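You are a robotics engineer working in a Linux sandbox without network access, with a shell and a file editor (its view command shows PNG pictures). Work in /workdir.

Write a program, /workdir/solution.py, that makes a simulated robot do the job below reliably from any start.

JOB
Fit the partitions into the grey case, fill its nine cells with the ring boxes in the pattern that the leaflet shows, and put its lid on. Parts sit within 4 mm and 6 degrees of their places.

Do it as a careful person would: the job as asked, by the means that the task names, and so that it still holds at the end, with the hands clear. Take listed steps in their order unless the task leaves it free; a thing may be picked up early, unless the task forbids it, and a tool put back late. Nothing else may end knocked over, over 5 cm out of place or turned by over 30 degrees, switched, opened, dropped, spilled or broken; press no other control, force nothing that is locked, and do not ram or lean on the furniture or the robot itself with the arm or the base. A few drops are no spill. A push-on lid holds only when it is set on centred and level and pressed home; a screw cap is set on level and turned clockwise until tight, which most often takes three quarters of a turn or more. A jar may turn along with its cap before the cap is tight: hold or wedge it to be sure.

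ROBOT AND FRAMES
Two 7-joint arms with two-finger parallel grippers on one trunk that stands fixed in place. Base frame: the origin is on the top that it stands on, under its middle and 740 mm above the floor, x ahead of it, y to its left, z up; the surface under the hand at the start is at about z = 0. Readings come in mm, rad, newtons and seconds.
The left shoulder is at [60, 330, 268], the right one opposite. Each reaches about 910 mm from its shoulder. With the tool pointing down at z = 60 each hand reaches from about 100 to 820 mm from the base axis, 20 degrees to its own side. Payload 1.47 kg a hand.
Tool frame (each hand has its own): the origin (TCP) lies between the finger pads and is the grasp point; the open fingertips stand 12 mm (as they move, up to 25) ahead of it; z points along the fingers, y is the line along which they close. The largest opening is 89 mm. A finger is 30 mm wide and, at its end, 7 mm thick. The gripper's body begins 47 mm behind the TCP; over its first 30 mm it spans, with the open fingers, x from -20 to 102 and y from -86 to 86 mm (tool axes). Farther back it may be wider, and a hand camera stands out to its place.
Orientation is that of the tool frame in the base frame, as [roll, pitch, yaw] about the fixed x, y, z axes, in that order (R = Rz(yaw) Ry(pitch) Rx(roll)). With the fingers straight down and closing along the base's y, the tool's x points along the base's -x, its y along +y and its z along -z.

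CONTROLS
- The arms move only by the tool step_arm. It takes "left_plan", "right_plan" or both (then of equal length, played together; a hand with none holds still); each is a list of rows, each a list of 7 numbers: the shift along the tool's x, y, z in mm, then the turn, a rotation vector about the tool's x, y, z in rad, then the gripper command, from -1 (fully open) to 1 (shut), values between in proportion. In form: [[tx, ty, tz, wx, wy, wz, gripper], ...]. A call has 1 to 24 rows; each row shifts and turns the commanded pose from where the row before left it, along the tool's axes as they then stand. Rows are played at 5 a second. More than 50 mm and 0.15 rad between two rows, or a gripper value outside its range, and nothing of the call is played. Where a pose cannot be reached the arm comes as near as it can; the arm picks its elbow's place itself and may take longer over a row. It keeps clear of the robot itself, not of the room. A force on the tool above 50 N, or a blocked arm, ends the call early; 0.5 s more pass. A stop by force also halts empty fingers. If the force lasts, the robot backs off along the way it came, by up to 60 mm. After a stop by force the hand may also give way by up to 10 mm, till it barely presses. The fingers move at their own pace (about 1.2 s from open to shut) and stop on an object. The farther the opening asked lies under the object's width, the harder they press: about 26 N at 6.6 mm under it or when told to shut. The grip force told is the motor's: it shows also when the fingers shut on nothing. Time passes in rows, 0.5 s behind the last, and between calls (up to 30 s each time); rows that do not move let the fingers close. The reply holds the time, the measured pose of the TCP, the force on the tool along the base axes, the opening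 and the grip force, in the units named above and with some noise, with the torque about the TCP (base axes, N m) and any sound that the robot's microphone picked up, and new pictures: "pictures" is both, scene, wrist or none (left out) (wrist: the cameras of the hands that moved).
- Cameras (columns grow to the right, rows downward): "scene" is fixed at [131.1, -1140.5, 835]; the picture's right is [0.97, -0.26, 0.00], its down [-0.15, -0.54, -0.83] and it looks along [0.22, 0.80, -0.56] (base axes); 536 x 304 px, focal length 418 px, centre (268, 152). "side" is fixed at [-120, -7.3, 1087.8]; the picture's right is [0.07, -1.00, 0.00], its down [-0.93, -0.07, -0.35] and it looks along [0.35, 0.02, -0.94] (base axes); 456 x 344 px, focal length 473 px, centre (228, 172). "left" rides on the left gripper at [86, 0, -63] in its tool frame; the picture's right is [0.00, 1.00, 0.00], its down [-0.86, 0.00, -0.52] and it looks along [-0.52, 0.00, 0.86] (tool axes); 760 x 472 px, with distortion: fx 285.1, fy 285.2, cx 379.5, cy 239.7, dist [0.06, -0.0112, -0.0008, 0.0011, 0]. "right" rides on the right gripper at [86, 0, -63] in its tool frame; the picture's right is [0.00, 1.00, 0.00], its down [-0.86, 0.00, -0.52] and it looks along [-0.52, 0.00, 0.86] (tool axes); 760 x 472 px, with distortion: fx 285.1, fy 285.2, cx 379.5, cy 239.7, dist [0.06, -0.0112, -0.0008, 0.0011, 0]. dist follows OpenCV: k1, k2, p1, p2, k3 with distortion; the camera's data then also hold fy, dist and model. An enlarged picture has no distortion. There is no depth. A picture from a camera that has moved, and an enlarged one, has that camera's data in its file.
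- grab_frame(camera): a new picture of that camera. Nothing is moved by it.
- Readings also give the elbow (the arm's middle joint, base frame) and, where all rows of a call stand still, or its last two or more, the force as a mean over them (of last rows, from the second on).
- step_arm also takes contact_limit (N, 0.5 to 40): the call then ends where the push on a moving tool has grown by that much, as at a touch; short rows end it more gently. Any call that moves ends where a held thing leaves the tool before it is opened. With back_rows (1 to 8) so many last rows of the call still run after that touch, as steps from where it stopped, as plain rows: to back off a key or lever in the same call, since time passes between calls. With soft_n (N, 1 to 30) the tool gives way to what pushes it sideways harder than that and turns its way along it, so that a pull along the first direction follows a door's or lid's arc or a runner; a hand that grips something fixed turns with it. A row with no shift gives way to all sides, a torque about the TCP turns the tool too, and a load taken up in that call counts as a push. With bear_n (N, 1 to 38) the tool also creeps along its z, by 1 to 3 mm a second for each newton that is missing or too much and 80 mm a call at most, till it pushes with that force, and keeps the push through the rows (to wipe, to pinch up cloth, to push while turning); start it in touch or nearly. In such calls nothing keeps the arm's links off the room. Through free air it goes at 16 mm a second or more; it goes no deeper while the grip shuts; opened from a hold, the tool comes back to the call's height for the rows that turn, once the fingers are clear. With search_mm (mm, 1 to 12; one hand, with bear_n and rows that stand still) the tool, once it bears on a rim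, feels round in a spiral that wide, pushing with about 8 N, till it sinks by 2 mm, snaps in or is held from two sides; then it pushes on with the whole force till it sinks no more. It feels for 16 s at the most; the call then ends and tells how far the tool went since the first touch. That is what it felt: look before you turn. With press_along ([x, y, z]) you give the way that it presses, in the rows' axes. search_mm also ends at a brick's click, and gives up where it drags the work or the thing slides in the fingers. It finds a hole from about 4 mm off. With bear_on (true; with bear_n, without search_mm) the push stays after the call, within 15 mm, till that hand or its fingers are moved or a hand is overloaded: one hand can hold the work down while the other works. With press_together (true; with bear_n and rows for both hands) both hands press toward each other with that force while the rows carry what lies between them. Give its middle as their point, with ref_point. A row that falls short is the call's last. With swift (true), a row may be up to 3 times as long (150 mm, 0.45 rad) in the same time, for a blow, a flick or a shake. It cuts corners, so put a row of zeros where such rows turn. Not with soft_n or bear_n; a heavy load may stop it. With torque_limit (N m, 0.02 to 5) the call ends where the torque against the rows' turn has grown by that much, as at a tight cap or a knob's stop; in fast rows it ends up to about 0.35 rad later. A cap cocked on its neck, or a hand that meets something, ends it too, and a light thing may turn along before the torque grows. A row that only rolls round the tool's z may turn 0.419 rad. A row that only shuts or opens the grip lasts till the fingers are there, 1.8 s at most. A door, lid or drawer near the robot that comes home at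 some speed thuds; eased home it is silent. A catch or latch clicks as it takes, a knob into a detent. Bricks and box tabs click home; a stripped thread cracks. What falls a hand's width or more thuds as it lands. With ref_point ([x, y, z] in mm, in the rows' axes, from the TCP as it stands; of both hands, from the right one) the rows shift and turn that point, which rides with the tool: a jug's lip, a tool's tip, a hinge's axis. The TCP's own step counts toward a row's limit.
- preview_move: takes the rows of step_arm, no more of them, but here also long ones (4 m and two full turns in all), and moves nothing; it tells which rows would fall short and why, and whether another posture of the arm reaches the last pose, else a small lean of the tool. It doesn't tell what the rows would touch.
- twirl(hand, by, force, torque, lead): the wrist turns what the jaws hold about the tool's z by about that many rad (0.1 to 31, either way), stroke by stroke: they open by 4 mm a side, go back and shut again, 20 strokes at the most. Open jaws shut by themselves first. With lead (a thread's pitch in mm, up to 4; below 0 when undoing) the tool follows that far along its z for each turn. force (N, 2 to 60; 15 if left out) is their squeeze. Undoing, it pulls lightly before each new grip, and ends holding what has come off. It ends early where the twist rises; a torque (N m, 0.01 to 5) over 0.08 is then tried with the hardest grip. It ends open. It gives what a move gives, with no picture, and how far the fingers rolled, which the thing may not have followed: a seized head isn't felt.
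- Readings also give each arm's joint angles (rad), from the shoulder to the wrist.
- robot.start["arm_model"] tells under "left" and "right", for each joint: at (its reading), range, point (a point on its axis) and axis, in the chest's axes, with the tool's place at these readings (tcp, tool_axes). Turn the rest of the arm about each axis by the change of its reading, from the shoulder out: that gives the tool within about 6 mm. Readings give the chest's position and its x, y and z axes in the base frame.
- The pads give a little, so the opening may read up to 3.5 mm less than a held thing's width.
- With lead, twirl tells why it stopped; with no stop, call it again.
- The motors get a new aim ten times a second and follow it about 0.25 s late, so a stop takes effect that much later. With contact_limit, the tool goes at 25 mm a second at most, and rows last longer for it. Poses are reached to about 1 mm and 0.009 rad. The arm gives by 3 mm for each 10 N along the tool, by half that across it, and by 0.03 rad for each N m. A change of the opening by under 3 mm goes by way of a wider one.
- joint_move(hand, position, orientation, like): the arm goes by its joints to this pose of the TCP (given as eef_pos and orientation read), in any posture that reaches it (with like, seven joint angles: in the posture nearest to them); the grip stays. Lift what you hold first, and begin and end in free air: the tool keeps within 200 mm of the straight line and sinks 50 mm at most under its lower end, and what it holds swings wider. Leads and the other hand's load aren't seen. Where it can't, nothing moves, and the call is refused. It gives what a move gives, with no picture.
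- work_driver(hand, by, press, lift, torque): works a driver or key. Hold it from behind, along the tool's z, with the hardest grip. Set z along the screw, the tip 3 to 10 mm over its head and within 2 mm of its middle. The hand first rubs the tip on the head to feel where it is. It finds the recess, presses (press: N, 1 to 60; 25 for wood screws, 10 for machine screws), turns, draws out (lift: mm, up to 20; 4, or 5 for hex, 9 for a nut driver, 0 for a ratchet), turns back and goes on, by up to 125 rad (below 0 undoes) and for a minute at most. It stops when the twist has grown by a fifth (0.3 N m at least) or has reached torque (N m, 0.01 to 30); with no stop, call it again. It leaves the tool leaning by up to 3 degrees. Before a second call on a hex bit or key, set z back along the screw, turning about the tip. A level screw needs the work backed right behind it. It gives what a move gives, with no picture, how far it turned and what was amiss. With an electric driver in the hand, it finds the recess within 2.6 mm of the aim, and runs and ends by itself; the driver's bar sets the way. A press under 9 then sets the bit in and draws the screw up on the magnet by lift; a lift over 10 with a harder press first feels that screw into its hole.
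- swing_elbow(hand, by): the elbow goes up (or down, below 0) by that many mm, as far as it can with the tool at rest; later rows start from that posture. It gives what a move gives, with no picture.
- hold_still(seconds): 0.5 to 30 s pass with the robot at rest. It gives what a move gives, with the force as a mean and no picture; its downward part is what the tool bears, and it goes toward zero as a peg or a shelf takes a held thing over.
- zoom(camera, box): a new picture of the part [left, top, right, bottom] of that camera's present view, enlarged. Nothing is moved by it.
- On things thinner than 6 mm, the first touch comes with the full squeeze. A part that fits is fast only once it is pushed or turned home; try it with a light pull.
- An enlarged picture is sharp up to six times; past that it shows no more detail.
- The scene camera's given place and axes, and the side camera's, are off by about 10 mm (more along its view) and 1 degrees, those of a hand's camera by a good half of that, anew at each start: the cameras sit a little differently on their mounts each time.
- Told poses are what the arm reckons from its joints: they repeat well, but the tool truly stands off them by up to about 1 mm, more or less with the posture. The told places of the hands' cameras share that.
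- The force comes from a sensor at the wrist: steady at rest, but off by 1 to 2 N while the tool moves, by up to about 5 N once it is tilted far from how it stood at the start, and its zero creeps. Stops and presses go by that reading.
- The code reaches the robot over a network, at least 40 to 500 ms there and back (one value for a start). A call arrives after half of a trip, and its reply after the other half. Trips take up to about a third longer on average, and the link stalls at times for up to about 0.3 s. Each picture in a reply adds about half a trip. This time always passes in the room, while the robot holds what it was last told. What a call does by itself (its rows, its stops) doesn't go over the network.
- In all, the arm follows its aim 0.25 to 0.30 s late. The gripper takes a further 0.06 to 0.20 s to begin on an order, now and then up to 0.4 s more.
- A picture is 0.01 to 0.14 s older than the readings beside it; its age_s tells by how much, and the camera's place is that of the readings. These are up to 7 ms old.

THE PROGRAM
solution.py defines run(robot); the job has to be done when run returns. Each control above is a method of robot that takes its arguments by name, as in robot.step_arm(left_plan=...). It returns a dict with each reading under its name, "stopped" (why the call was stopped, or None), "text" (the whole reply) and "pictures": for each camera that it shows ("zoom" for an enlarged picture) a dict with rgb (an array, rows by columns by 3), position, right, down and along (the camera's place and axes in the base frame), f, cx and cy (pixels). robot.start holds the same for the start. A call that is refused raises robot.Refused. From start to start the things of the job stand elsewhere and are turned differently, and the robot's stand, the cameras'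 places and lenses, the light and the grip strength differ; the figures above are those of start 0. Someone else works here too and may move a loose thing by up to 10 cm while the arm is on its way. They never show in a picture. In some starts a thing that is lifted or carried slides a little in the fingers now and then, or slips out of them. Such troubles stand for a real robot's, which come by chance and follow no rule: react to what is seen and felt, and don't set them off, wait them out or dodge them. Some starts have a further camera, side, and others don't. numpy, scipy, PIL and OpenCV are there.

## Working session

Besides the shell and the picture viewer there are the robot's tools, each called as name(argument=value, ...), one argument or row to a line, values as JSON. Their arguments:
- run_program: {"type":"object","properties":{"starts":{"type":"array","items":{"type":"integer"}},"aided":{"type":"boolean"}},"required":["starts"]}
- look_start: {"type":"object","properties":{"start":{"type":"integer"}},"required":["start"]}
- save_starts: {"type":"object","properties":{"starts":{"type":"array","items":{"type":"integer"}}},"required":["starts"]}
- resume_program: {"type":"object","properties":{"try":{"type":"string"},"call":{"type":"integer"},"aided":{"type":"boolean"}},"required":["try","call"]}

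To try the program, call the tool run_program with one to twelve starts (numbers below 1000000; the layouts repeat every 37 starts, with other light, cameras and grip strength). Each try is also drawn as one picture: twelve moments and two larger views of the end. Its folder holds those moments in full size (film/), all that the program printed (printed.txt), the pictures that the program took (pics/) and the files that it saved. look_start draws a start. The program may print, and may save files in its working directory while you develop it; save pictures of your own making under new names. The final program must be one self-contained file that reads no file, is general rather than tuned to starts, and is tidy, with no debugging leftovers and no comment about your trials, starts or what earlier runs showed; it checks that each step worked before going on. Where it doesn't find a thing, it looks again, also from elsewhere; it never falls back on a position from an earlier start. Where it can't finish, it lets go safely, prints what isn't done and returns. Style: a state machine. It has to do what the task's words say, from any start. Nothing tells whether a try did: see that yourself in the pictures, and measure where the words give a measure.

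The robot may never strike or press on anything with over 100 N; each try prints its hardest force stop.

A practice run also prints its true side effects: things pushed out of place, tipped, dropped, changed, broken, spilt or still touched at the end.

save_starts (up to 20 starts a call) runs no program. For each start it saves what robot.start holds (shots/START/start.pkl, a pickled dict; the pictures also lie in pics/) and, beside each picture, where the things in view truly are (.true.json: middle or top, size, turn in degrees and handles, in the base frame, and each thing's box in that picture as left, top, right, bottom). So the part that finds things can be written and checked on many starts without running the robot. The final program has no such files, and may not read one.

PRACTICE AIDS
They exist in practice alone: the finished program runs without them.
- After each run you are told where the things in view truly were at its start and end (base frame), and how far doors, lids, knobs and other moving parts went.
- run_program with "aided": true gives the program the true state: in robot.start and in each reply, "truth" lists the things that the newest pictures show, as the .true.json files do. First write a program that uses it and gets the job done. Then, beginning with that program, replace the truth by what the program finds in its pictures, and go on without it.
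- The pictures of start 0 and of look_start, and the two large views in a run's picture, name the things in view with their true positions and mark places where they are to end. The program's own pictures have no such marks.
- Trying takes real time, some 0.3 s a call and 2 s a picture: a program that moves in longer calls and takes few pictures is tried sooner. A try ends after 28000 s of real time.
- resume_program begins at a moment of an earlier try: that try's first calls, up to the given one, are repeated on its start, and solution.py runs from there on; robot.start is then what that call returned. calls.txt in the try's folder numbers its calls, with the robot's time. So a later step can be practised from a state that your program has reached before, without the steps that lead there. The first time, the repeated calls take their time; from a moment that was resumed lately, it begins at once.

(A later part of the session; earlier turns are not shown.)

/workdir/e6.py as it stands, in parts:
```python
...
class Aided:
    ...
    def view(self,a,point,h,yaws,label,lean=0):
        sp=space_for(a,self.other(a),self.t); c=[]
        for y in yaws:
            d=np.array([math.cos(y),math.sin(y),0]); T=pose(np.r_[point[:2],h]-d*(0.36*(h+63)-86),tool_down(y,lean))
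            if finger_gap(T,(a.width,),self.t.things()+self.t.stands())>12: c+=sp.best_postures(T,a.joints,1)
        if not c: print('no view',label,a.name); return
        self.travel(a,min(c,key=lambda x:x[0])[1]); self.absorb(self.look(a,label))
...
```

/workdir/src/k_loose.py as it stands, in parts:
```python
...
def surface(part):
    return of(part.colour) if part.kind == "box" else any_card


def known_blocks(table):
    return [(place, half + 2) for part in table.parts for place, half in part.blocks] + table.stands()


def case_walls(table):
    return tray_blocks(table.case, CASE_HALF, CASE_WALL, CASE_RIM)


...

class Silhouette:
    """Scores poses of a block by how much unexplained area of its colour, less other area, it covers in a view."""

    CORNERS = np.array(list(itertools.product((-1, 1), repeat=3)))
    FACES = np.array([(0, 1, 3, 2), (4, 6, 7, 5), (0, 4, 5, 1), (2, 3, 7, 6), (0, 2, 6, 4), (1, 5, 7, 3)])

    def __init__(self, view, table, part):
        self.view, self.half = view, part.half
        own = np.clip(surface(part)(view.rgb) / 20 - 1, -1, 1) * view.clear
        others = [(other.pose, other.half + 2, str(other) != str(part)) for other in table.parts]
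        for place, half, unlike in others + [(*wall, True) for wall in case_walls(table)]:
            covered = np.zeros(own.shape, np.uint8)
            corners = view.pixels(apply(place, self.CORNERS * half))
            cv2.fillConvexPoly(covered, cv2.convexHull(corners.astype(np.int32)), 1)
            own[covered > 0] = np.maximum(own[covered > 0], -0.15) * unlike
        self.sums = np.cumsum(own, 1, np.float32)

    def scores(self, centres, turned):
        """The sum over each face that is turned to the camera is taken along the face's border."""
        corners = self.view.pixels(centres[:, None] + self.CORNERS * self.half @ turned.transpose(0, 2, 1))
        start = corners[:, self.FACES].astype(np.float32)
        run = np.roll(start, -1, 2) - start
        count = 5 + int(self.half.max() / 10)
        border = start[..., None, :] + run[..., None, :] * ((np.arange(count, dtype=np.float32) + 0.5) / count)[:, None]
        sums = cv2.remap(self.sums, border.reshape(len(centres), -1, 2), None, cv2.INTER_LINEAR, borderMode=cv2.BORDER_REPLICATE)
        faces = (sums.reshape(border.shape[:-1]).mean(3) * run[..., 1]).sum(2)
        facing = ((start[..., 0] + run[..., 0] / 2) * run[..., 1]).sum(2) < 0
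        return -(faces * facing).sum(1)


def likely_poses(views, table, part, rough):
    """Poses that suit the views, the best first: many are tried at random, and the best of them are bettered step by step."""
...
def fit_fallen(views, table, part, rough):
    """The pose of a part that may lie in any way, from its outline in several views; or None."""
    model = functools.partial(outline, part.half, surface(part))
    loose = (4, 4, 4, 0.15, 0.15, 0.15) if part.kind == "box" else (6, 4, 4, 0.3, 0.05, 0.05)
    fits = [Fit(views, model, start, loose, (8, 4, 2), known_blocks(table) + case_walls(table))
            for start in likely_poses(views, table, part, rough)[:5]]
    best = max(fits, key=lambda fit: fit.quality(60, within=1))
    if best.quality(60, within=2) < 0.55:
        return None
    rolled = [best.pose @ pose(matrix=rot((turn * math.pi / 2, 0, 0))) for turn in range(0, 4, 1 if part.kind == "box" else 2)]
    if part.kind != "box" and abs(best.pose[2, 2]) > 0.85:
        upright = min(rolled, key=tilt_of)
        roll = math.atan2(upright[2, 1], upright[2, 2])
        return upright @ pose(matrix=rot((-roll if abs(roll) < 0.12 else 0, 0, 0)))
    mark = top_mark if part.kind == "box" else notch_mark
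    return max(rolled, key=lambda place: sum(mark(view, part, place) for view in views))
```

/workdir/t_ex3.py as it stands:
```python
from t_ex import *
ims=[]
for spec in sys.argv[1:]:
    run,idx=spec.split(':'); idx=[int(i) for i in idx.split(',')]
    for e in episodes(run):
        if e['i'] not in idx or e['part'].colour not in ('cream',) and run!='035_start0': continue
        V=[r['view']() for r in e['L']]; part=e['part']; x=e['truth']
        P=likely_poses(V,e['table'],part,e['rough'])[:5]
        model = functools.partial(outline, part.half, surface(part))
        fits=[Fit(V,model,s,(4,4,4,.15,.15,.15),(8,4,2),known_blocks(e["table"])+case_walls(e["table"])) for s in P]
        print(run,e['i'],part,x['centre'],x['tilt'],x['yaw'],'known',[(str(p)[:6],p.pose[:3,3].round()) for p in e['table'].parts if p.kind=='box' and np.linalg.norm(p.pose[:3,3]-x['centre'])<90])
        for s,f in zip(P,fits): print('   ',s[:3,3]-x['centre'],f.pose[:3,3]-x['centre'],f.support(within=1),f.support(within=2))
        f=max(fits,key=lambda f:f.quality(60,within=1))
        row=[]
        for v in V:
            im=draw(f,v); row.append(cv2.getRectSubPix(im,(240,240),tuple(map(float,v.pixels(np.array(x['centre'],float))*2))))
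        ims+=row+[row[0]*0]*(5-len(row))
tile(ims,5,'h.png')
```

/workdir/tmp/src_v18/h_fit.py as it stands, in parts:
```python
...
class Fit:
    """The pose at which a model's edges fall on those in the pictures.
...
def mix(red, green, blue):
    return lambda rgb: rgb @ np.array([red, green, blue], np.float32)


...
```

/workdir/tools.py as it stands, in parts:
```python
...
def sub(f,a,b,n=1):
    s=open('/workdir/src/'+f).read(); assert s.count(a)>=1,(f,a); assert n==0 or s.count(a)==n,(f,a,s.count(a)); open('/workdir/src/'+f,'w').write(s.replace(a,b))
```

View /workdir/tmp/h.png

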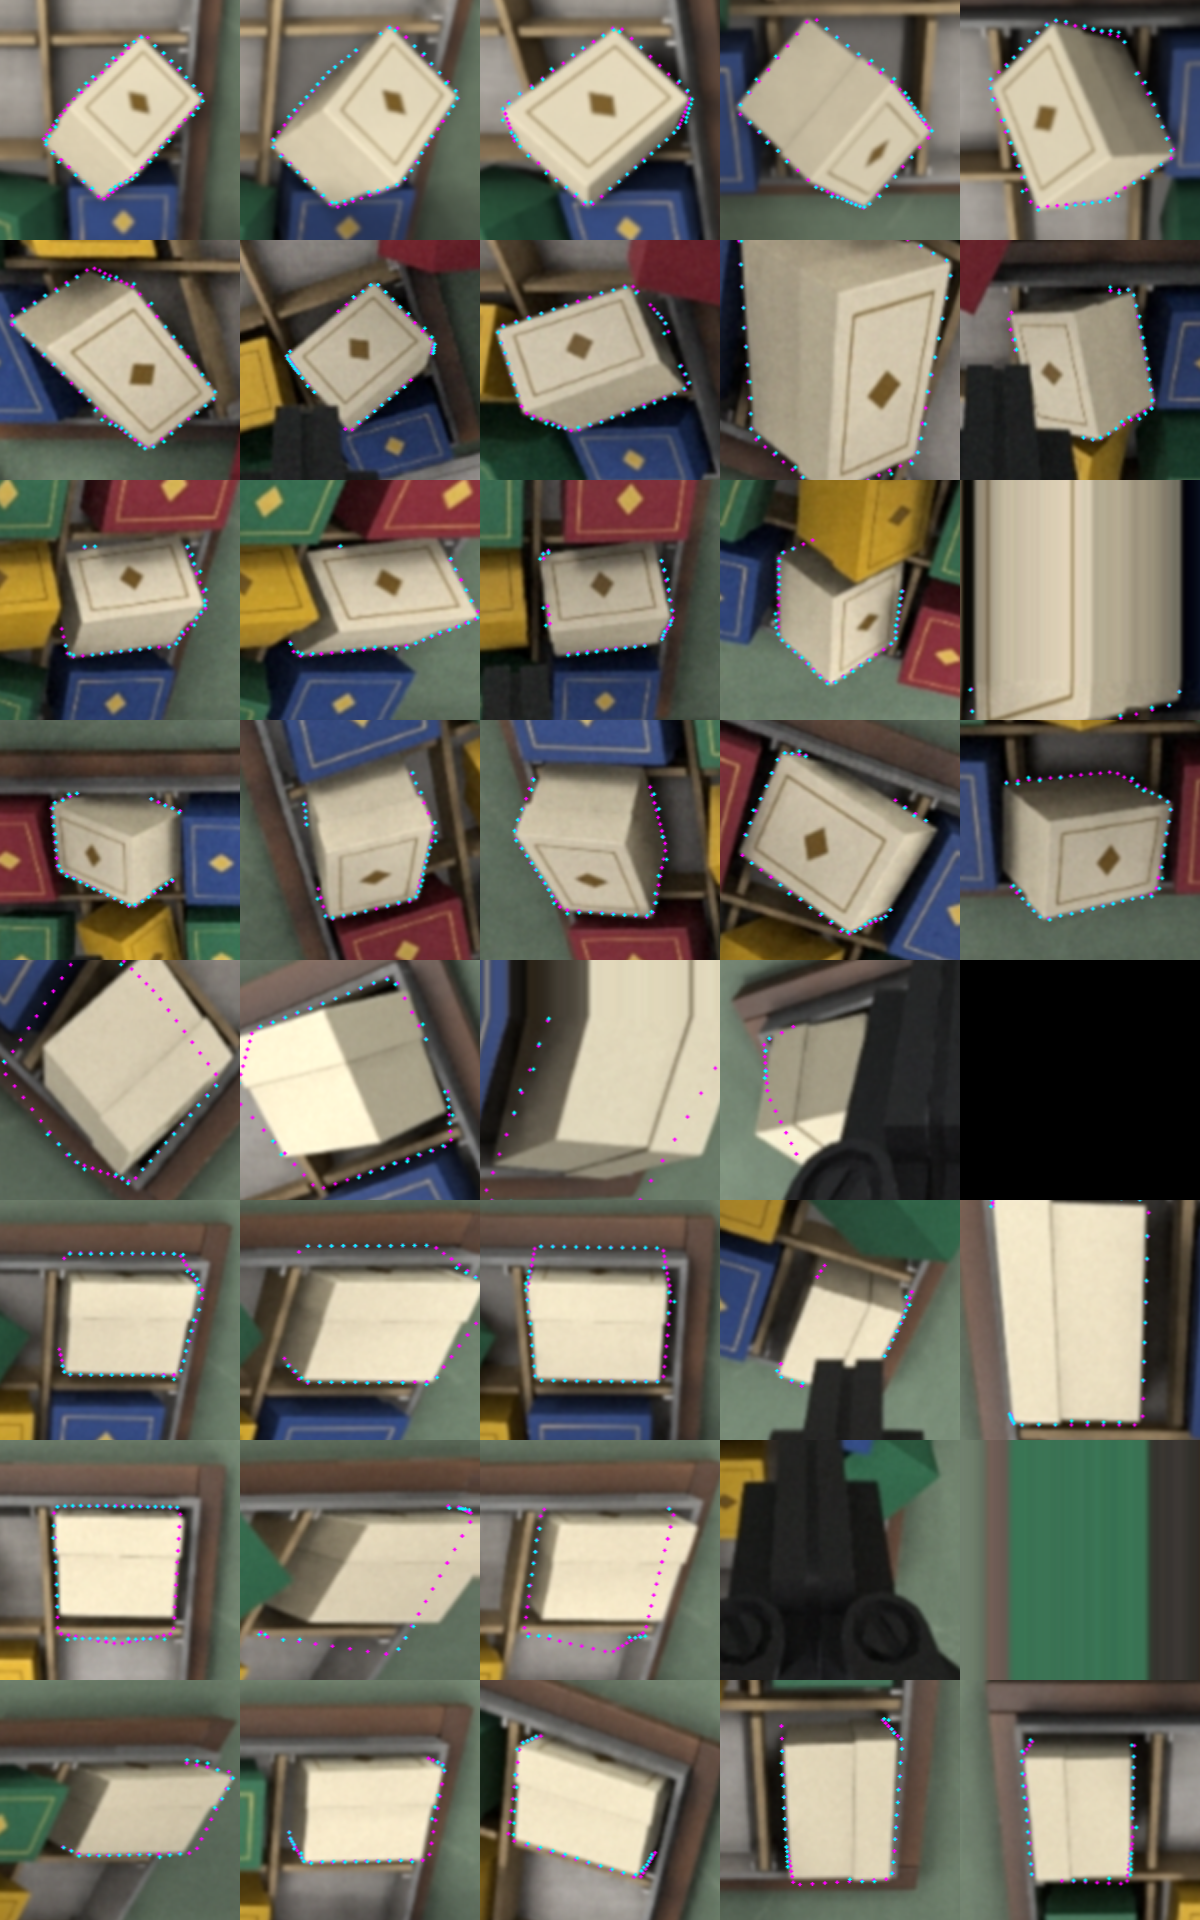

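```bash
cd /workdir && python - <<'E'
from tools import *
sub('k_loose.py','''class Silhouette:''','''def stencil(view, part):
    """The view with the part's colour made bright and all else dark; for a box, thin lines of that colour are left out."""
    level = surface(part)(view.rgb).astype(np.float32)
    twin = copy.copy(view)
    twin.clear = view.clear
    twin.rgb = cv2.merge([cv2.morphologyEx(level, cv2.MORPH_OPEN, np.ones((4, 4) if part.kind == "box" else (1, 1)))] * 3)
    return twin


class Silhouette:''')
sub('k_loose.py','own = np.clip(surface(part)(view.rgb) / 20 - 1, -1, 1) * view.clear','own = np.clip(view.rgb[..., 0] / 20 - 1, -1, 1) * view.clear')
sub('k_loose.py','''    model = functools.partial(outline, part.half, surface(part))
''','''    model, stencils = functools.partial(outline, part.half, mix(1, 0, 0)), [stencil(view, part) for view in views]
''')
sub('k_loose.py','''[Fit(views, model, start, loose, (8, 4, 2), known_blocks(table) + case_walls(table))
            for start in likely_poses(views, table, part, rough)[:5]]''','''[Fit(stencils, model, start, loose, (12, 8, 4, 2), known_blocks(table) + case_walls(table))
            for start in likely_poses(stencils, table, part, rough)[:8]]''')
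sub('k_loose.py','np.ones((4, 4) if','np.ones((3, 3) if')
E
sed -i 's/^        P=likely_poses(V,/        V0=V; V=[stencil(v,part) for v in V]; P=likely_poses(V,/; s/\[:5\]/[:8]/; s/part.half, surface(part))/part.half, mix(1,0,0))/; s/(8,4,2),known/(12,8,4,2),known/; s/im=draw(f,v);/v.rgb=V0[V.index(v)].rgb; im=draw(f,v);/' t_ex3.py
sed -i 's/^        for s,f in zip(P,fits): print.*/        print("   ",[(int(np.linalg.norm(s[:3,3]-x["centre"])),int(np.linalg.norm(f.pose[:3,3]-x["centre"])),*f.support(within=1)) for s,f in zip(P,fits)])/' t_ex3.py
python t_ex3.py 036_start0:119,54,85,141 036_start6:111,137,198,131
```

```text
036_start0 54 cream ring box [369.0, 58.0, 41.0] 50 -59.0 known [('blue r', array([422.,  55.,  23.]))]
    [(0, 0, 138, 266), (1, 0, 140, 266), (2, 0, 140, 266), (2, 0, 144, 266), (2, 0, 142, 267), (1, 0, 143, 266), (1, 0, 144, 266), (1, 0, 142, 266)]
036_start0 85 cream ring box [366.0, 60.0, 40.0] 50 -78.0 known [('blue r', array([422.,  55.,  23.])), ('yellow', array([356.,  -8.,  23.]))]
    [(1, 0, 142, 213), (1, 0, 141, 213), (1, 0, 143, 213), (1, 0, 142, 213), (0, 0, 139, 214), (1, 0, 143, 213), (0, 0, 144, 213), (4, 0, 143, 214)]
036_start0 119 cream ring box [367.0, 56.0, 31.0] 55 -82.0 known [('blue r', array([423.,  56.,  23.])), ('yellow', array([356.,  -8.,  23.])), ('red ri', array([310.,  60.,  23.])), ('green ', array([312., -10.,  23.]))]
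    [(10, 1, 98, 140), (9, 1, 101, 140), (8, 1, 99, 140), (9, 1, 101, 140), (13, 7, 37, 139), (6, 1, 99, 141), (11, 1, 99, 140), (12, 1, 98, 140)]
036_start0 141 cream ring box [364.0, -86.0, 34.0] 31 -6.0 known [('red ri', array([423., -77.,  23.])), ('yellow', array([356.,  -8.,  23.])), ('blue r', array([311., -75.,  23.]))]
    [(2, 0, 133, 190), (0, 0, 132, 190), (5, 0, 135, 189), (5, 0, 131, 189), (4, 0, 130, 189), (3, 0, 132, 189), (3, 0, 130, 190), (6, 0, 133, 190)]
036_start6 111 cream ring box [308.0, 215.0, 34.0] 90 -87.0 known [('blue r', array([371., 206.,  23.]))]
    [(7, 7, 72, 139), (8, 7, 78, 141), (7, 7, 75, 141), (7, 7, 77, 141), (9, 6, 48, 150), (9, 7, 70, 139), (8, 6, 46, 150), (7, 6, 52, 149)]
036_start6 131 cream ring box [306.0, 208.0, 23.0] 90 -91.0 known [('blue r', array([362., 203.,  23.]))]
    [(5, 0, 102, 161), (7, 2, 105, 151), (4, 0, 105, 161), (5, 2, 98, 182), (13, 0, 103, 161), (11, 2, 67, 163), (12, 0, 103, 161), (11, 6, 79, 186)]
036_start6 137 cream ring box [305.0, 208.0, 23.0] 90 -91.0 known []
    [(37, 49, 25, 109), (35, 45, 22, 113), (35, 45, 24, 115), (12, 5, 28, 126), (37, 38, 23, 144), (8, 6, 48, 121), (16, 9, 20, 115), (13, 6, 27, 131)]
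036_start6 198 cream ring box [305.0, 209.0, 23.0] 90 -89.0 known [('green ', array([310., 137.,  23.]))]
    [(4, 1, 107, 169), (3, 2, 108, 175), (2, 1, 110, 169), (4, 2, 110, 173), (5, 2, 109, 173), (5, 2, 108, 173), (6, 1, 110, 168), (5, 1, 108, 168)]
```

```bash
cd /workdir && (python t_ex.py 034_start0 034_start6 036_start0 > tmp/a.txt & python t_ex.py 036_start6 032_start0 032_start16 032_start20 032_start6 030_start198 033_start190 033_start195 033_start197 033_start198 033_start53 033_start57 033_start61 033_start67 > tmp/b.txt; wait); cat tmp/a.txt tmp/b.txt; cat t_plan.py | head -30; grep -n "examine\|last part\|->" runs/036_start0/log.txt | head -60 | cut -c1-220
```

```text
16 of 16
036_start6 28 blue ring box 5 rough [ 72.33 -46.62] truth ([365.0, 209.0, 33.0], 38) err None tilt None BAD 3.8s
036_start6 66 cream ring box 5 rough [292.87 239.89] truth ([308.0, 215.0, 34.0], 90) err [-0.13 -1.3   3.99] tilt 83 BAD 3.6s
036_start6 111 cream ring box 4 rough [311.89 209.98] truth ([308.0, 215.0, 34.0], 90) err [-3.14 -6.51 -0.73] tilt 87 BAD 3.2s
036_start6 111 red ring box 4 rough [415.89 341.98] truth ([192.0, 243.0, 20.0], 0) err [213.31  86.4   -3.93] tilt 92 BAD 3.1s
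036_start6 137 cream ring box 5 rough [313.45 207.96] truth ([305.0, 208.0, 23.0], 90) err None tilt None BAD 3.3s
036_start6 137 green ring box 5 rough [299.45  69.96] truth ([297.0, 110.0, 46.0], 178) err [ 1.22 -0.56 -1.6 ] tilt 90 BAD 3.0s
036_start6 186 cream ring box 5 rough [309.67 227.16] truth ([305.0, 209.0, 23.0], 90) err None tilt None BAD 3.5s
39 of 46
from tools import *
import time,sys
for f in ('a_geom','b_kin','c_room','d_arm','e_parts','f_plan'): exec(open(f'src/{f}.py').read())
np.set_printoptions(precision=2,suppress=True,linewidth=200)
class R: pass
def table_from(T):
    t=Table()
    if not any(x['name']=='trade case' for x in T):
        T=T+[dict(name='trade case',centre=[315,390,13],yaw=-90),dict(name='case leaflet',centre=[574,470,133],yaw=-90)]
    for x in T:
        n=x['name']; c=x['centre']; a=math.radians(x['yaw'])
        if n=='trade case': t.case=flat_pose(c[0],c[1],0,a+math.pi/2)
        elif n=='case leaflet': t.leaflets.append(flat_pose(c[0],c[1],0,a+math.pi/2)@pose((-96,0,0)))
        elif 'partition' in n: t.parts.append(Part(n.split()[0],flat_pose(*c,a)))
        elif 'ring box' in n: t.parts.append(Part('box',flat_pose(*c,a),n.split()[0]))
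        elif 'lid' in n: t.parts.append(Part('lid',flat_pose(c[0],c[1],14,a)))
    t.left_wall=t.case[1,3]+595; t.far_wall=t.case[0,3]+375
    t.leaflets.append(t.case@pose((175,-715,0)))
    return t
if __name__=='__main__':
  for i in map(int,sys.argv[1:]):
    s,T=load(i); r=R(); r.start=s; rd=dict(s); arms=[Arm(r,h,rd) for h in ('left','right')]
    t=table_from(T); t0=time.time(); out=[]
    for seat in t.seats:
        opts=[]
        for p in t.parts:
            if seat.takes(p) and not t.seat_of(p):
                o=best_transfer(arms,t,p,both_ways(t.case@seat.local),opts[-1].cost if opts else math.inf)
                if o: opts.append(o)
        if not opts: out.append('NONE:'+str(seat)+str([p.pose[:2,3] for p in t.parts if seat.takes(p) and not t.seat_of(p)])); continue
65:    -> long partition at (28, 0) in the case: left cost 1.5 from [ 263.8 -265.3   17. ] yaw -89.8 tilt 0.0 grasp [20.  -0.  21.7] w 3 open 14.0 tilt 0
87:    -> long partition at (-28, 0) in the case: left cost 1.8 from [ 229.9 -265.2   17. ] yaw -89.8 tilt 0.0 grasp [-20.    0.   21.7] w 3 open 14.0 tilt 0
109:    -> short partition at (0, 34) in the case: left cost 1.6 from [ 297.7 -265.    17. ] yaw -89.8 tilt 0.0 grasp [ 3.  -0.  21.7] w 3 open 14.0 tilt 0
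131:    -> short partition at (0, -34) in the case: left cost 1.6 from [ 331.7 -264.8   17. ] yaw -89.9 tilt 0.0 grasp [ 3.  -0.  21.7] w 3 open 14.0 tilt 0
153:    -> blue ring box at (56, 68) in the case: left cost 1.4 from [191.9   9.5  20. ] yaw 108.8 tilt 0.0 grasp [ 0.   0.  29.5] w 40.0 open 56.0 tilt 0
175:[206s #102] examine
185:    last part blue ring box [376.6 137.3  20.2] yaw 179.1 tilt 89.8 err [0.6 0.3 0.2] yaw 0.1 [([376.0, 137.0, 20.0], 90), ([161.0, 209.0, 20.0], 0)]
188:    -> blue ring box at (56, 68) in the case: left cost 4.7 from [376.6 137.3  20.2] yaw 179.1 tilt 89.8 grasp [-0.  30.6  3.9] w 54.0 open 70.0 tilt 76
209:    -> blue ring box at (56, 68) in the case: left cost 1.2 from [440.9 416.1  20. ] yaw 0.5 tilt 0.0 grasp [ 0.   0.  29.5] w 40.0 open 56.0 tilt 0
232:    -> green ring box at (56, 0) in the case: left cost 1.0 from [187.8 -70.5  20. ] yaw 59.8 tilt 0.0 grasp [ 0.   0.  29.5] w 40.0 open 56.0 tilt 0
261:[324s #161] examine
271:    last part green ring box [424.6 -15.   33.6] yaw 90.1 tilt 1.9 err [ -0.4 -11.   -0.4] yaw 0.1 [([206.0, 307.0, 20.0], 0), ([425.0, -4.0, 34.0], 30)]
275:    -> green ring box at (56, 0) in the case: left cost 0.8 from [424.6 -15.   33.6] yaw 90.1 tilt 1.9 grasp [ 0.   0.  29.5] w 40.0 open 56.0 tilt 0
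312:    -> red ring box at (56, -68) in the case: left cost 1.7 from [335.3 398.1  20. ] yaw 142.3 tilt 0.0 grasp [ 0.   0.  29.5] w 40.0 open 56.0 tilt 0
341:    -> red ring box at (56, -68) in the case: left cost 0.9 from [391.1 -68.5  43.3] yaw 78.8 tilt 0.6 grasp [ 0.   0.  29.5] w 40.0 open 56.0 tilt 0
363:    -> cream ring box at (0, 68) in the case: left cost 1.2 from [504.  337.5  20. ] yaw 58.8 tilt 0.0 grasp [ 0.   0.  29.5] w 40.0 open 56.0 tilt 0
385:[476s #245] examine
395:    last part cream ring box [356.7  64.8  33.3] yaw 128.1 tilt 2.1 err [-12.3   6.8  -7.7] yaw 7.1 [([381.0, 315.0, 20.0], 0), ([369.0, 58.0, 41.0], 50)]
399:    -> cream ring box at (0, 68) in the case: left cost 1.0 from [356.7  64.8  33.3] yaw 128.1 tilt 2.1 grasp [ 0.   0.  29.5] w 40.0 open 56.0 tilt 0
424:    -> cream ring box at (0, 68) in the case: left cost 1.4 from [381.1 314.4  20. ] yaw 156.2 tilt 0.0 grasp [ 0.   0.  29.5] w 40.0 open 56.0 tilt 0
439:    -> yellow ring box at (0, 0) in the case: left cost 1.1 from [406.2 183.9  20. ] yaw 88.9 tilt 0.0 grasp [ 0.   0.  29.5] w 40.0 open 56.0 tilt 0
462:    -> yellow ring box at (0, 0) in the case: left cost 3.9 from [372.9 -21.6  43.2] yaw 61.6 tilt 0.8 grasp [-7.9  0.  33.6] w 40.0 open 56.0 tilt 26
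476:    -> yellow ring box at (0, 0) in the case: left cost 0.8 from [366.5 -17.1  82.5] yaw 80.0 tilt 0.3 grasp [ 0.   0.  29.5] w 40.0 open 56.0 tilt 0
498:[622s #327] examine
506:    last part red ring box [421.1 -80.5  23. ] yaw 90.5 tilt 0.0 err [ 0.1 -0.5  0. ] yaw 0.5 [([192.0, 100.0, 20.0], 0), ([421.0, -80.0, 23.0], 0)]
514:    -> cream ring box at (0, -68) in the case: left cost 1.4 from [380.9 314.9  20. ] yaw 156.3 tilt 0.1 grasp [ 0.   0.  29.5] w 40.0 open 56.0 tilt 0
539:[682s #355] examine
549:    last part yellow ring box [356.1  -8.3  23. ] yaw 87.0 tilt 0.0 err [-10.9  -0.3  -8. ] yaw -0.0 [([367.0, -8.0, 31.0], 41)]
558:    -> red ring box at (-56, 68) in the case: right cost 1.1 from [192.3  99.3  20. ] yaw 158.5 tilt 0.0 grasp [ 0.   0.  29.5] w 40.0 open 56.0 tilt 0
577:[747s #384] examine
587:    last part red ring box [312.5 119.8  32.1] yaw 59.9 tilt 150.1 err [ 0.5 -0.2 -1.9] yaw -0.1 [([312.0, 120.0, 34.0], 103), ([421.0, -80.0, 23.0], 0)]
590:    -> cream ring box at (0, -68) in the case: right cost 1.0 from [348.5  63.7  39.6] yaw 114.5 tilt 3.5 grasp [ 0.   0.  29.5] w 40.0 open 56.0 tilt 0
611:    -> red ring box at (-56, 68) in the case: right cost 3.5 from [312.5 119.8  32.1] yaw 59.9 tilt 150.1 grasp [ -4.4  -0.  -32.4] w 39.99999999999999 open 55.99999999999999 tilt 166
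629:[829s #416] examine
639:    last part red ring box [ 58.2 148.4  24.5] yaw 24.5 tilt 88.8 err [ 2.2  1.4 -2.5] yaw -67.5 [([56.0, 147.0, 27.0], 90), ([421.0, -80.0, 23.0], 0)]
642:    -> red ring box at (-56, 68) in the case: right cost 4.7 from [ 58.2 148.4  24.5] yaw 24.5 tilt 88.8 grasp [-39.4   0.    4.4] w 40.0 open 56.0 tilt 76
661:    -> red ring box at (-56, 68) in the case: right cost 3.6 from [ 236.9 -424.1   20. ] yaw 45.4 tilt 0.0 grasp [ 4.4 -0.  32.4] w 40.0 open 56.0 tilt 14
684:    -> green ring box at (-56, 0) in the case: right cost 2.8 from [206.4 308.   20. ] yaw 88.7 tilt 0.0 grasp [ 0.   0.  27.6] w 54.0 open 70.0 tilt 0
707:    -> green ring box at (-56, 0) in the case: right cost 1.9 from [308.4 -18.6  44.3] yaw 111.1 tilt 0.3 grasp [ 0.   0.  27.6] w 54.0 open 70.0 tilt 0
732:    -> green ring box at (-56, 0) in the case: right cost 5.0 from [312.5  -8.8  23. ] yaw 90.7 tilt 0.0 grasp [ 0.   0.  35.9] w 54.0 open 62.0 tilt 0
754:    -> blue ring box at (-56, -68) in the case: right cost 1.6 from [162.2 208.2  20. ] yaw 156.1 tilt 0.0 grasp [ 0.   0.  29.5] w 40.0 open 56.0 tilt 0
770:[1018s #516] examine
780:    last part green ring box [312.4 -10.1  23. ] yaw 90.6 tilt 0.0 err [ 1.4 -0.1  0. ] yaw 1.6 [([311.0, -10.0, 23.0], 0), ([426.0, -7.0, 33.0], 27)]
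793:[1060s #538] examine
803:    last part blue ring box [311.6 -70.   39.1] yaw 178.8 tilt 59.0 err [-0.4 -0.   0.1] yaw -1.2 [([422.0, 60.0, 23.0], 0), ([312.0, -70.0, 39.0], 58)]
807:    -> blue ring box at (-56, -68) in the case: right cost 6.7 from [311.6 -70.   39.1] yaw 178.8 tilt 59.0 grasp [-7.9  0.  41.9] w 40.0 open 48.0 tilt 26
830:    -> green ring box at (56, 0) in the case: right cost 1.5 from [429.  -10.4  23. ] yaw 78.8 tilt 0.0 grasp [ 0.   0.  29.5] w 40.0 open 56.0 tilt 0
857:[1146s #575] examine
865:    last part blue ring box [311.4 -75.4  23. ] yaw -89.8 tilt 0.0 err [1.4 1.6 0. ] yaw 0.2 [([422.0, 60.0, 23.0], 0), ([310.0, -77.0, 23.0], 0)]
891:    -> green ring box at (56, 0) in the case: right cost 0.9 from [426.4 -17.3  35.3] yaw 88.1 tilt 3.1 grasp [ 0.   0.  29.5] w 40.0 open 56.0 tilt 0
914:    -> green ring box at (56, 0) in the case: right cost 1.4 from [428.8  -9.4  23. ] yaw 81.7 tilt 0.0 grasp [ 0.   0.  29.5] w 40.0 open 56.0 tilt 0
925:    -> green ring box at (56, 0) in the case: right cost 0.9 from [426.3 -16.5  34.6] yaw 86.1 tilt 3.8 grasp [ 0.   0.  29.5] w 40.0 open 56.0 tilt 0
948:    -> cream ring box at (0, -68) in the case: right cost 1.9 from [375.  -82.6  23. ] yaw 162.5 tilt 0.0 grasp [ 0.   0.  29.5] w 40.0 open 56.0 tilt 0
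959:    -> cream ring box at (0, -68) in the case: right cost 1.1 from [377.3 -87.1  36.7] yaw 174.7 tilt 2.9 grasp [ 0.   0.  29.5] w 40.0 open 56.0 tilt 0
983:    -> cream ring box at (0, -68) in the case: right cost 1.1 from [376.4 -87.4  36.1] yaw 173.3 tilt 4.6 grasp [ 0.   0.  29.5] w 40.0 open 56.0 tilt 0
1000:[1249s #626] examine
1010:    last part cream ring box [373.  -84.5  23. ] yaw 166.6 tilt 0.0 err [  9.    1.5 -11. ] yaw -7.4 [([364.0, -86.0, 34.0], 31), ([368.0, 56.0, 31.0], 54)]
1026:    -> cream ring box at (0, -68) in the case: left cost 1.5 from [373.  -84.5  23. ] yaw 166.6 tilt 0.0 grasp [ 0.   0.  29.5] w 40.0 open 56.0 tilt 0
1045:[1304s #648] examine
1055:    last part green ring box [432.3 -15.7  23. ] yaw 69.5 tilt 0.0 err [  6.3  -8.7 -10. ] yaw -18.5 [([311.0, -10.0, 23.0], 0), ([426.0, -7.0, 33.0], 27)]
```

```bash
cd /workdir && cat src/c_room.py
```

```text
# ---------------------------------------------------------------- clearance

MAX_OPENING = 88.8
# link, joint that it is measured from (shoulder, elbow, wrist), x, y, z, radius; the left arm is the mirror image
ARM_BALLS = np.array([
    (0, 0, 0, 0, -262, 62), (0, 0, 0, 0, -200, 48), (0, 0, 0, 0, -150, 48), (0, 0, 0, 0, -100, 48),
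    (0, 0, 0, 0, -50, 48), (0, 0, 0, 0, 0, 52), (1, 0, 0, 70, 0, 54), (1, 0, 0, 65, 95, 54), (1, 0, 0, 0, 110, 50),
    (1, 0, 0, 0, 180, 48), (2, 1, -52, 0, -50, 48), (2, 1, 0, 0, 0, 52), (3, 1, 0, -70, 0, 52),
    (3, 1, -72, -65, 65, 52), (3, 1, -77, 0, 75, 50), (3, 1, -77, 0, 160, 45), (4, 2, 0, -20, -130, 40),
    (4, 2, 0, -55, -75, 38), (4, 2, 0, -62, 0, 44), (5, 2, 0, 0, 0, 52), (5, 2, -76, 0, -15, 44),
    (5, 2, -76, 0, 35, 42), (5, 2, -76, 0, 85, 42)], float)
FOOT, FAR_LINKS = slice(0, 7), slice(16, None)
POST_BALLS = np.array([(0, 0, 25, 52), (25, 0, 90, 38), (-45, 0, 90, 48), (-120, 0, 810, 80)]
                      + [(*p, 32) for p in line_points((-40, 0, 130), (-150, 0, 720), 50)], float)


def tip_reach(opening):
    """How far the fingertips stand ahead of the TCP."""
    return float(np.interp(opening, (0, 22, 40, 53, 67, 89), (24.6, 25.0, 24.0, 22.3, 19.4, 14.5)))


def tool_balls(opening):
    """Fingers, gripper and camera as balls (x, y, z, radius) in the tool frame."""
    y, z = opening / 2, tip_reach(opening)
    finger = [(x, y + dy, z - dz, 1) for x in (-14, -5, 5, 14) for dy, dz in ((1, 1), (6, 1), (1, 11), (13, 8.7))]
    finger += [(x, y + 7, z - dz, 7) for x in (-8, 8) for dz in (24, 36)]
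    finger += [(0, y + 11, z - 46, 14), (0, y + 26, z - 61, 17), (0, y / 2 + 30, -75, 20), (0, 18, -105, 36)]
    finger = np.array(finger, float)
    rest = [(0, 0, -140, 42), (86, 0, -71, 25), (70, 0, -105, 18), (48, 0, -130, 18)]
    return np.vstack([finger, finger * (1, -1, 1, 1), rest])


def hull_balls(opening):
    """The rougher shape by which the robot keeps the tool clear of itself."""
    side = np.array([(0, opening / 2, 12, 18), (0, opening / 2 + 6, -20, 20), (0, 62, -58, 26), (0, 42, -100, 40)], float)
    return np.vstack([side, side * (1, -1, 1, 1), [(0, 0, -140, 44), (86, 0, -71, 28), (55, 0, -115, 25)]])


def moved_balls(p, balls):
    return np.column_stack([apply(p, balls[:, :3]), balls[:, 3]])


def block_balls(half):
    """Points over the faces of a block, as balls of no size."""
    grid = np.array(list(itertools.product(*(np.linspace(-h, h, 2 + int(h / 16)) for h in half))))
    return np.column_stack([grid, np.zeros(len(grid))])


def ball_gap(balls, others):
    """Least gap between each set of balls in a stack and the other balls."""
    a, b = balls[..., :3], others[..., :3]
    square = (a * a).sum(-1)[..., :, None] + (b * b).sum(-1)[..., None, :] - 2 * a @ np.swapaxes(b, -1, -2)
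    return ((np.sqrt(np.abs(square)) - others[..., None, :, 3]).min(-1) - balls[..., 3]).min(-1)


def block_gap(balls, blocks):
    """Least gap between each set of balls in a stack and the blocks, given as (pose, half sizes)."""
    least = np.full(balls.shape[:-2], 1000.0)
    flat = balls.reshape(-1, 4).T.copy()
    for place, half in blocks:
        outside = np.abs(place[:3, :3].T @ (flat[:3] - place[:3, 3:])) - half[:, None]
        distance = np.sqrt((np.maximum(outside, 0) ** 2).sum(0)) + np.minimum(outside.max(0), 0)
        least = np.minimum(least, (distance - flat[3]).reshape(balls.shape[:-1]).min(-1))
    return least


def arm_balls(chain, joints):
    """The balls of the links and the poses of the tool for a stack of postures."""
    links, elbow, wrist, tcp = chain.forward(joints)
    origins = np.stack([np.broadcast_to(chain.shoulder, elbow.shape), elbow, wrist], 1)
    local = ARM_BALLS[:, 2:5] * (1, chain.sign[0], 1)
    centres = origins[:, ARM_BALLS[:, 1].astype(int)] + np.einsum(
        "nkij,kj->nki", links[:, ARM_BALLS[:, 0].astype(int)], local)
    radii = np.broadcast_to(ARM_BALLS[:, 5:], centres.shape[:2] + (1,))
    return np.concatenate([centres, radii], 2), links[:, 6] @ chain.mount, tcp


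def all_balls(chain, joints, tool):
    """The balls of the links and those of the tool for a stack of postures."""
    links, turn, tcp = arm_balls(chain, joints)
    centres = tcp[:, None] + tool[:, :3] @ turn.transpose(0, 2, 1)
    return links, np.concatenate([centres, np.broadcast_to(tool[:, 3:], centres.shape[:2] + (1,))], 2)


class Space:
    """The room that one arm has: walls, the rest of the robot, leaflet stands and low things."""

    # from the walls, the table top, the post, the arms; links and tool from the stands; tool from low things
    MARGINS = np.array([32.0, 130.0, 5.0, 26.0, 25.0, 25.0, 10.0])

    def __init__(self, chain, opening, load, walls, stands, things, other_arm):
        self.chain, self.walls, self.stands, self.things, self.other_arm = chain, walls, stands, things, other_arm
        rough = np.vstack([hull_balls(opening), load[::3]])
        self.tool, self.rough = np.vstack([rough, tool_balls(opening), load]), len(rough)

    def slack(self, joints, arm_only=False):
        """By how much each posture is clear beyond each margin."""
        links, tool = all_balls(self.chain, joints, self.tool[:self.rough] if arm_only else self.tool)
        moving, rough, fine = links[:, FOOT.stop - 1:], tool[:, :self.rough], tool[:, self.rough:]
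        both = np.concatenate([moving, rough], 1)
        arms = np.min([ball_gap(np.concatenate([links[:, FAR_LINKS], rough], 1), links[:, FOOT]),
                       ball_gap(rough, links[:, 7:18]) + 16, ball_gap(both, self.other_arm)], 0)
        gaps = [block_gap(both, self.walls), moving[:, :, 2].min(1), ball_gap(both, POST_BALLS), arms,
                block_gap(moving, self.stands)]
        if not arm_only:
            gaps += [block_gap(fine, self.stands), block_gap(fine, self.things)]
        return np.column_stack(gaps) - self.MARGINS[:len(gaps)]

    def crowding(self, joints):
        """The cost of each posture for coming near something. The robot guards itself, so that margin may be cut."""
        slack = self.slack(joints, arm_only=True)
        return np.where((slack > (0, 0, 0, -22, 0)).all(1), 2.0 * np.exp(-np.maximum(slack.min(1), -22) / 12), np.inf)

    def best_postures(self, target, near=None, count=3):
        """A few clear postures for the pose, unlike each other, as (cost, joints), the best first."""
        found = self.chain.postures(target)[::2]
        if not len(found):
            return []
        to_limit = np.minimum(found - self.chain.low, self.chain.high - found)
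        cost = ((600 - self.chain.forward(found)[1][:, 2]) / 300 + 0.25 * found[:, 2] ** 2 + 0.25 * found[:, 4] ** 2
                + 1.5 * np.exp(-to_limit / 0.2).sum(1) + 3.0 * np.exp(-np.abs(found[:, 5]) / 0.2)
                + 1.5 * np.exp(-(found[:, 3] - 0.4) / 0.25))
        if near is not None:
            cost += 0.15 * np.abs(found - near).sum(1)
        keep = cost < cost.min() + 3.5
        found, cost = found[keep], cost[keep] + self.crowding(found[keep])
        best = []
        while len(best) < count and np.isfinite(cost.min()):
            best.append((cost.min(), found[cost.argmin()]))
            cost[np.abs(found - best[-1][1]).max(1) < 0.6] = np.inf
        return best

    def passable(self, way, floor):
        for a, b in zip(way, way[1:]):
            between = line_points(a, b, 0.04)
            if (self.slack(between[::6]) < floor).any() or (self.slack(between) < floor).any():
                return False
        return True

    def route(self, start, goal, retry=0):
        """Postures to go through, by straight joint moves; None if no way is found. Each retry gives another way."""
        floor = np.minimum(0.0, self.slack(np.array([start, goal])).min(0) - 2)
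        ends = [(start, goal)]
        for height in (0, 25, 60, 130, 220):
            if height:
                lifted = [self.chain.follow(q, raised(self.chain.tool(q), height)) for q in (start, goal)]
                ends.append(tuple(old if new is None else new for old, new in zip(ends[-1], lifted)))
            a, b = ends[-1]
            low = [self.chain.tool(q)[2, 3] for q in (a, b)]
            middle = self.chain.tool((a + b) / 2)
            bowed = self.chain.follow((a + b) / 2, raised(middle, max(0.0, max(low) - middle[2, 3])))
            for way in ([start, a, b, goal], [start, a, bowed, b, goal]):
                if retry < 2 and height >= 100 * retry and all(q is not None for q in way) and self.passable(way, floor):
                    return way[1:]
        trees = [[[end[0], lifted] for lifted in end if self.passable([end[0], lifted], floor)] for end in zip(*ends)]
        way = self.wander(trees, floor, np.random.default_rng(retry))
        return None if way is None else self.shortened(way, floor)[1:]

    def wander(self, trees, floor, dice):
        """Grows the lists of clear ways that lead out from both ends, ever more widely, till two of them meet."""
        start, goal = (tree[0][0] for tree in trees)
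        for attempt in range(900):
            grown, other = trees[attempt % 2], trees[1 - attempt % 2]
            target = start + (goal - start) * dice.random() + dice.normal(0, 0.25 + min(1.2, attempt / 150), 7)
            target = np.clip(target, self.chain.low + 0.1, self.chain.high - 0.1)
            way = min(grown, key=lambda way: math.dist(way[-1], target))
            target = way[-1] + (target - way[-1]) * min(1.0, 1.2 / math.dist(way[-1], target))
            if self.slack(target[None]).min() > 5 and self.passable([way[-1], target], floor):
                grown.append(way + [target])
                rest = min(other, key=lambda way: math.dist(way[-1], target))
                if self.passable([target, rest[-1]], floor):
                    return (grown[-1] + rest[::-1])[::1 - 2 * (attempt % 2)]
        return None

    def shortened(self, way, floor):
        """The way without the postures that can be skipped; the lifted ones at its ends stay."""
        short, last = way[:2], 1
        while last < len(way) - 2:
            last = next(i for i in range(len(way) - 2, last, -1) if i == last + 1 or self.passable([way[last], way[i]], floor))
            short.append(way[last])
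        return short + way[-1:]
```

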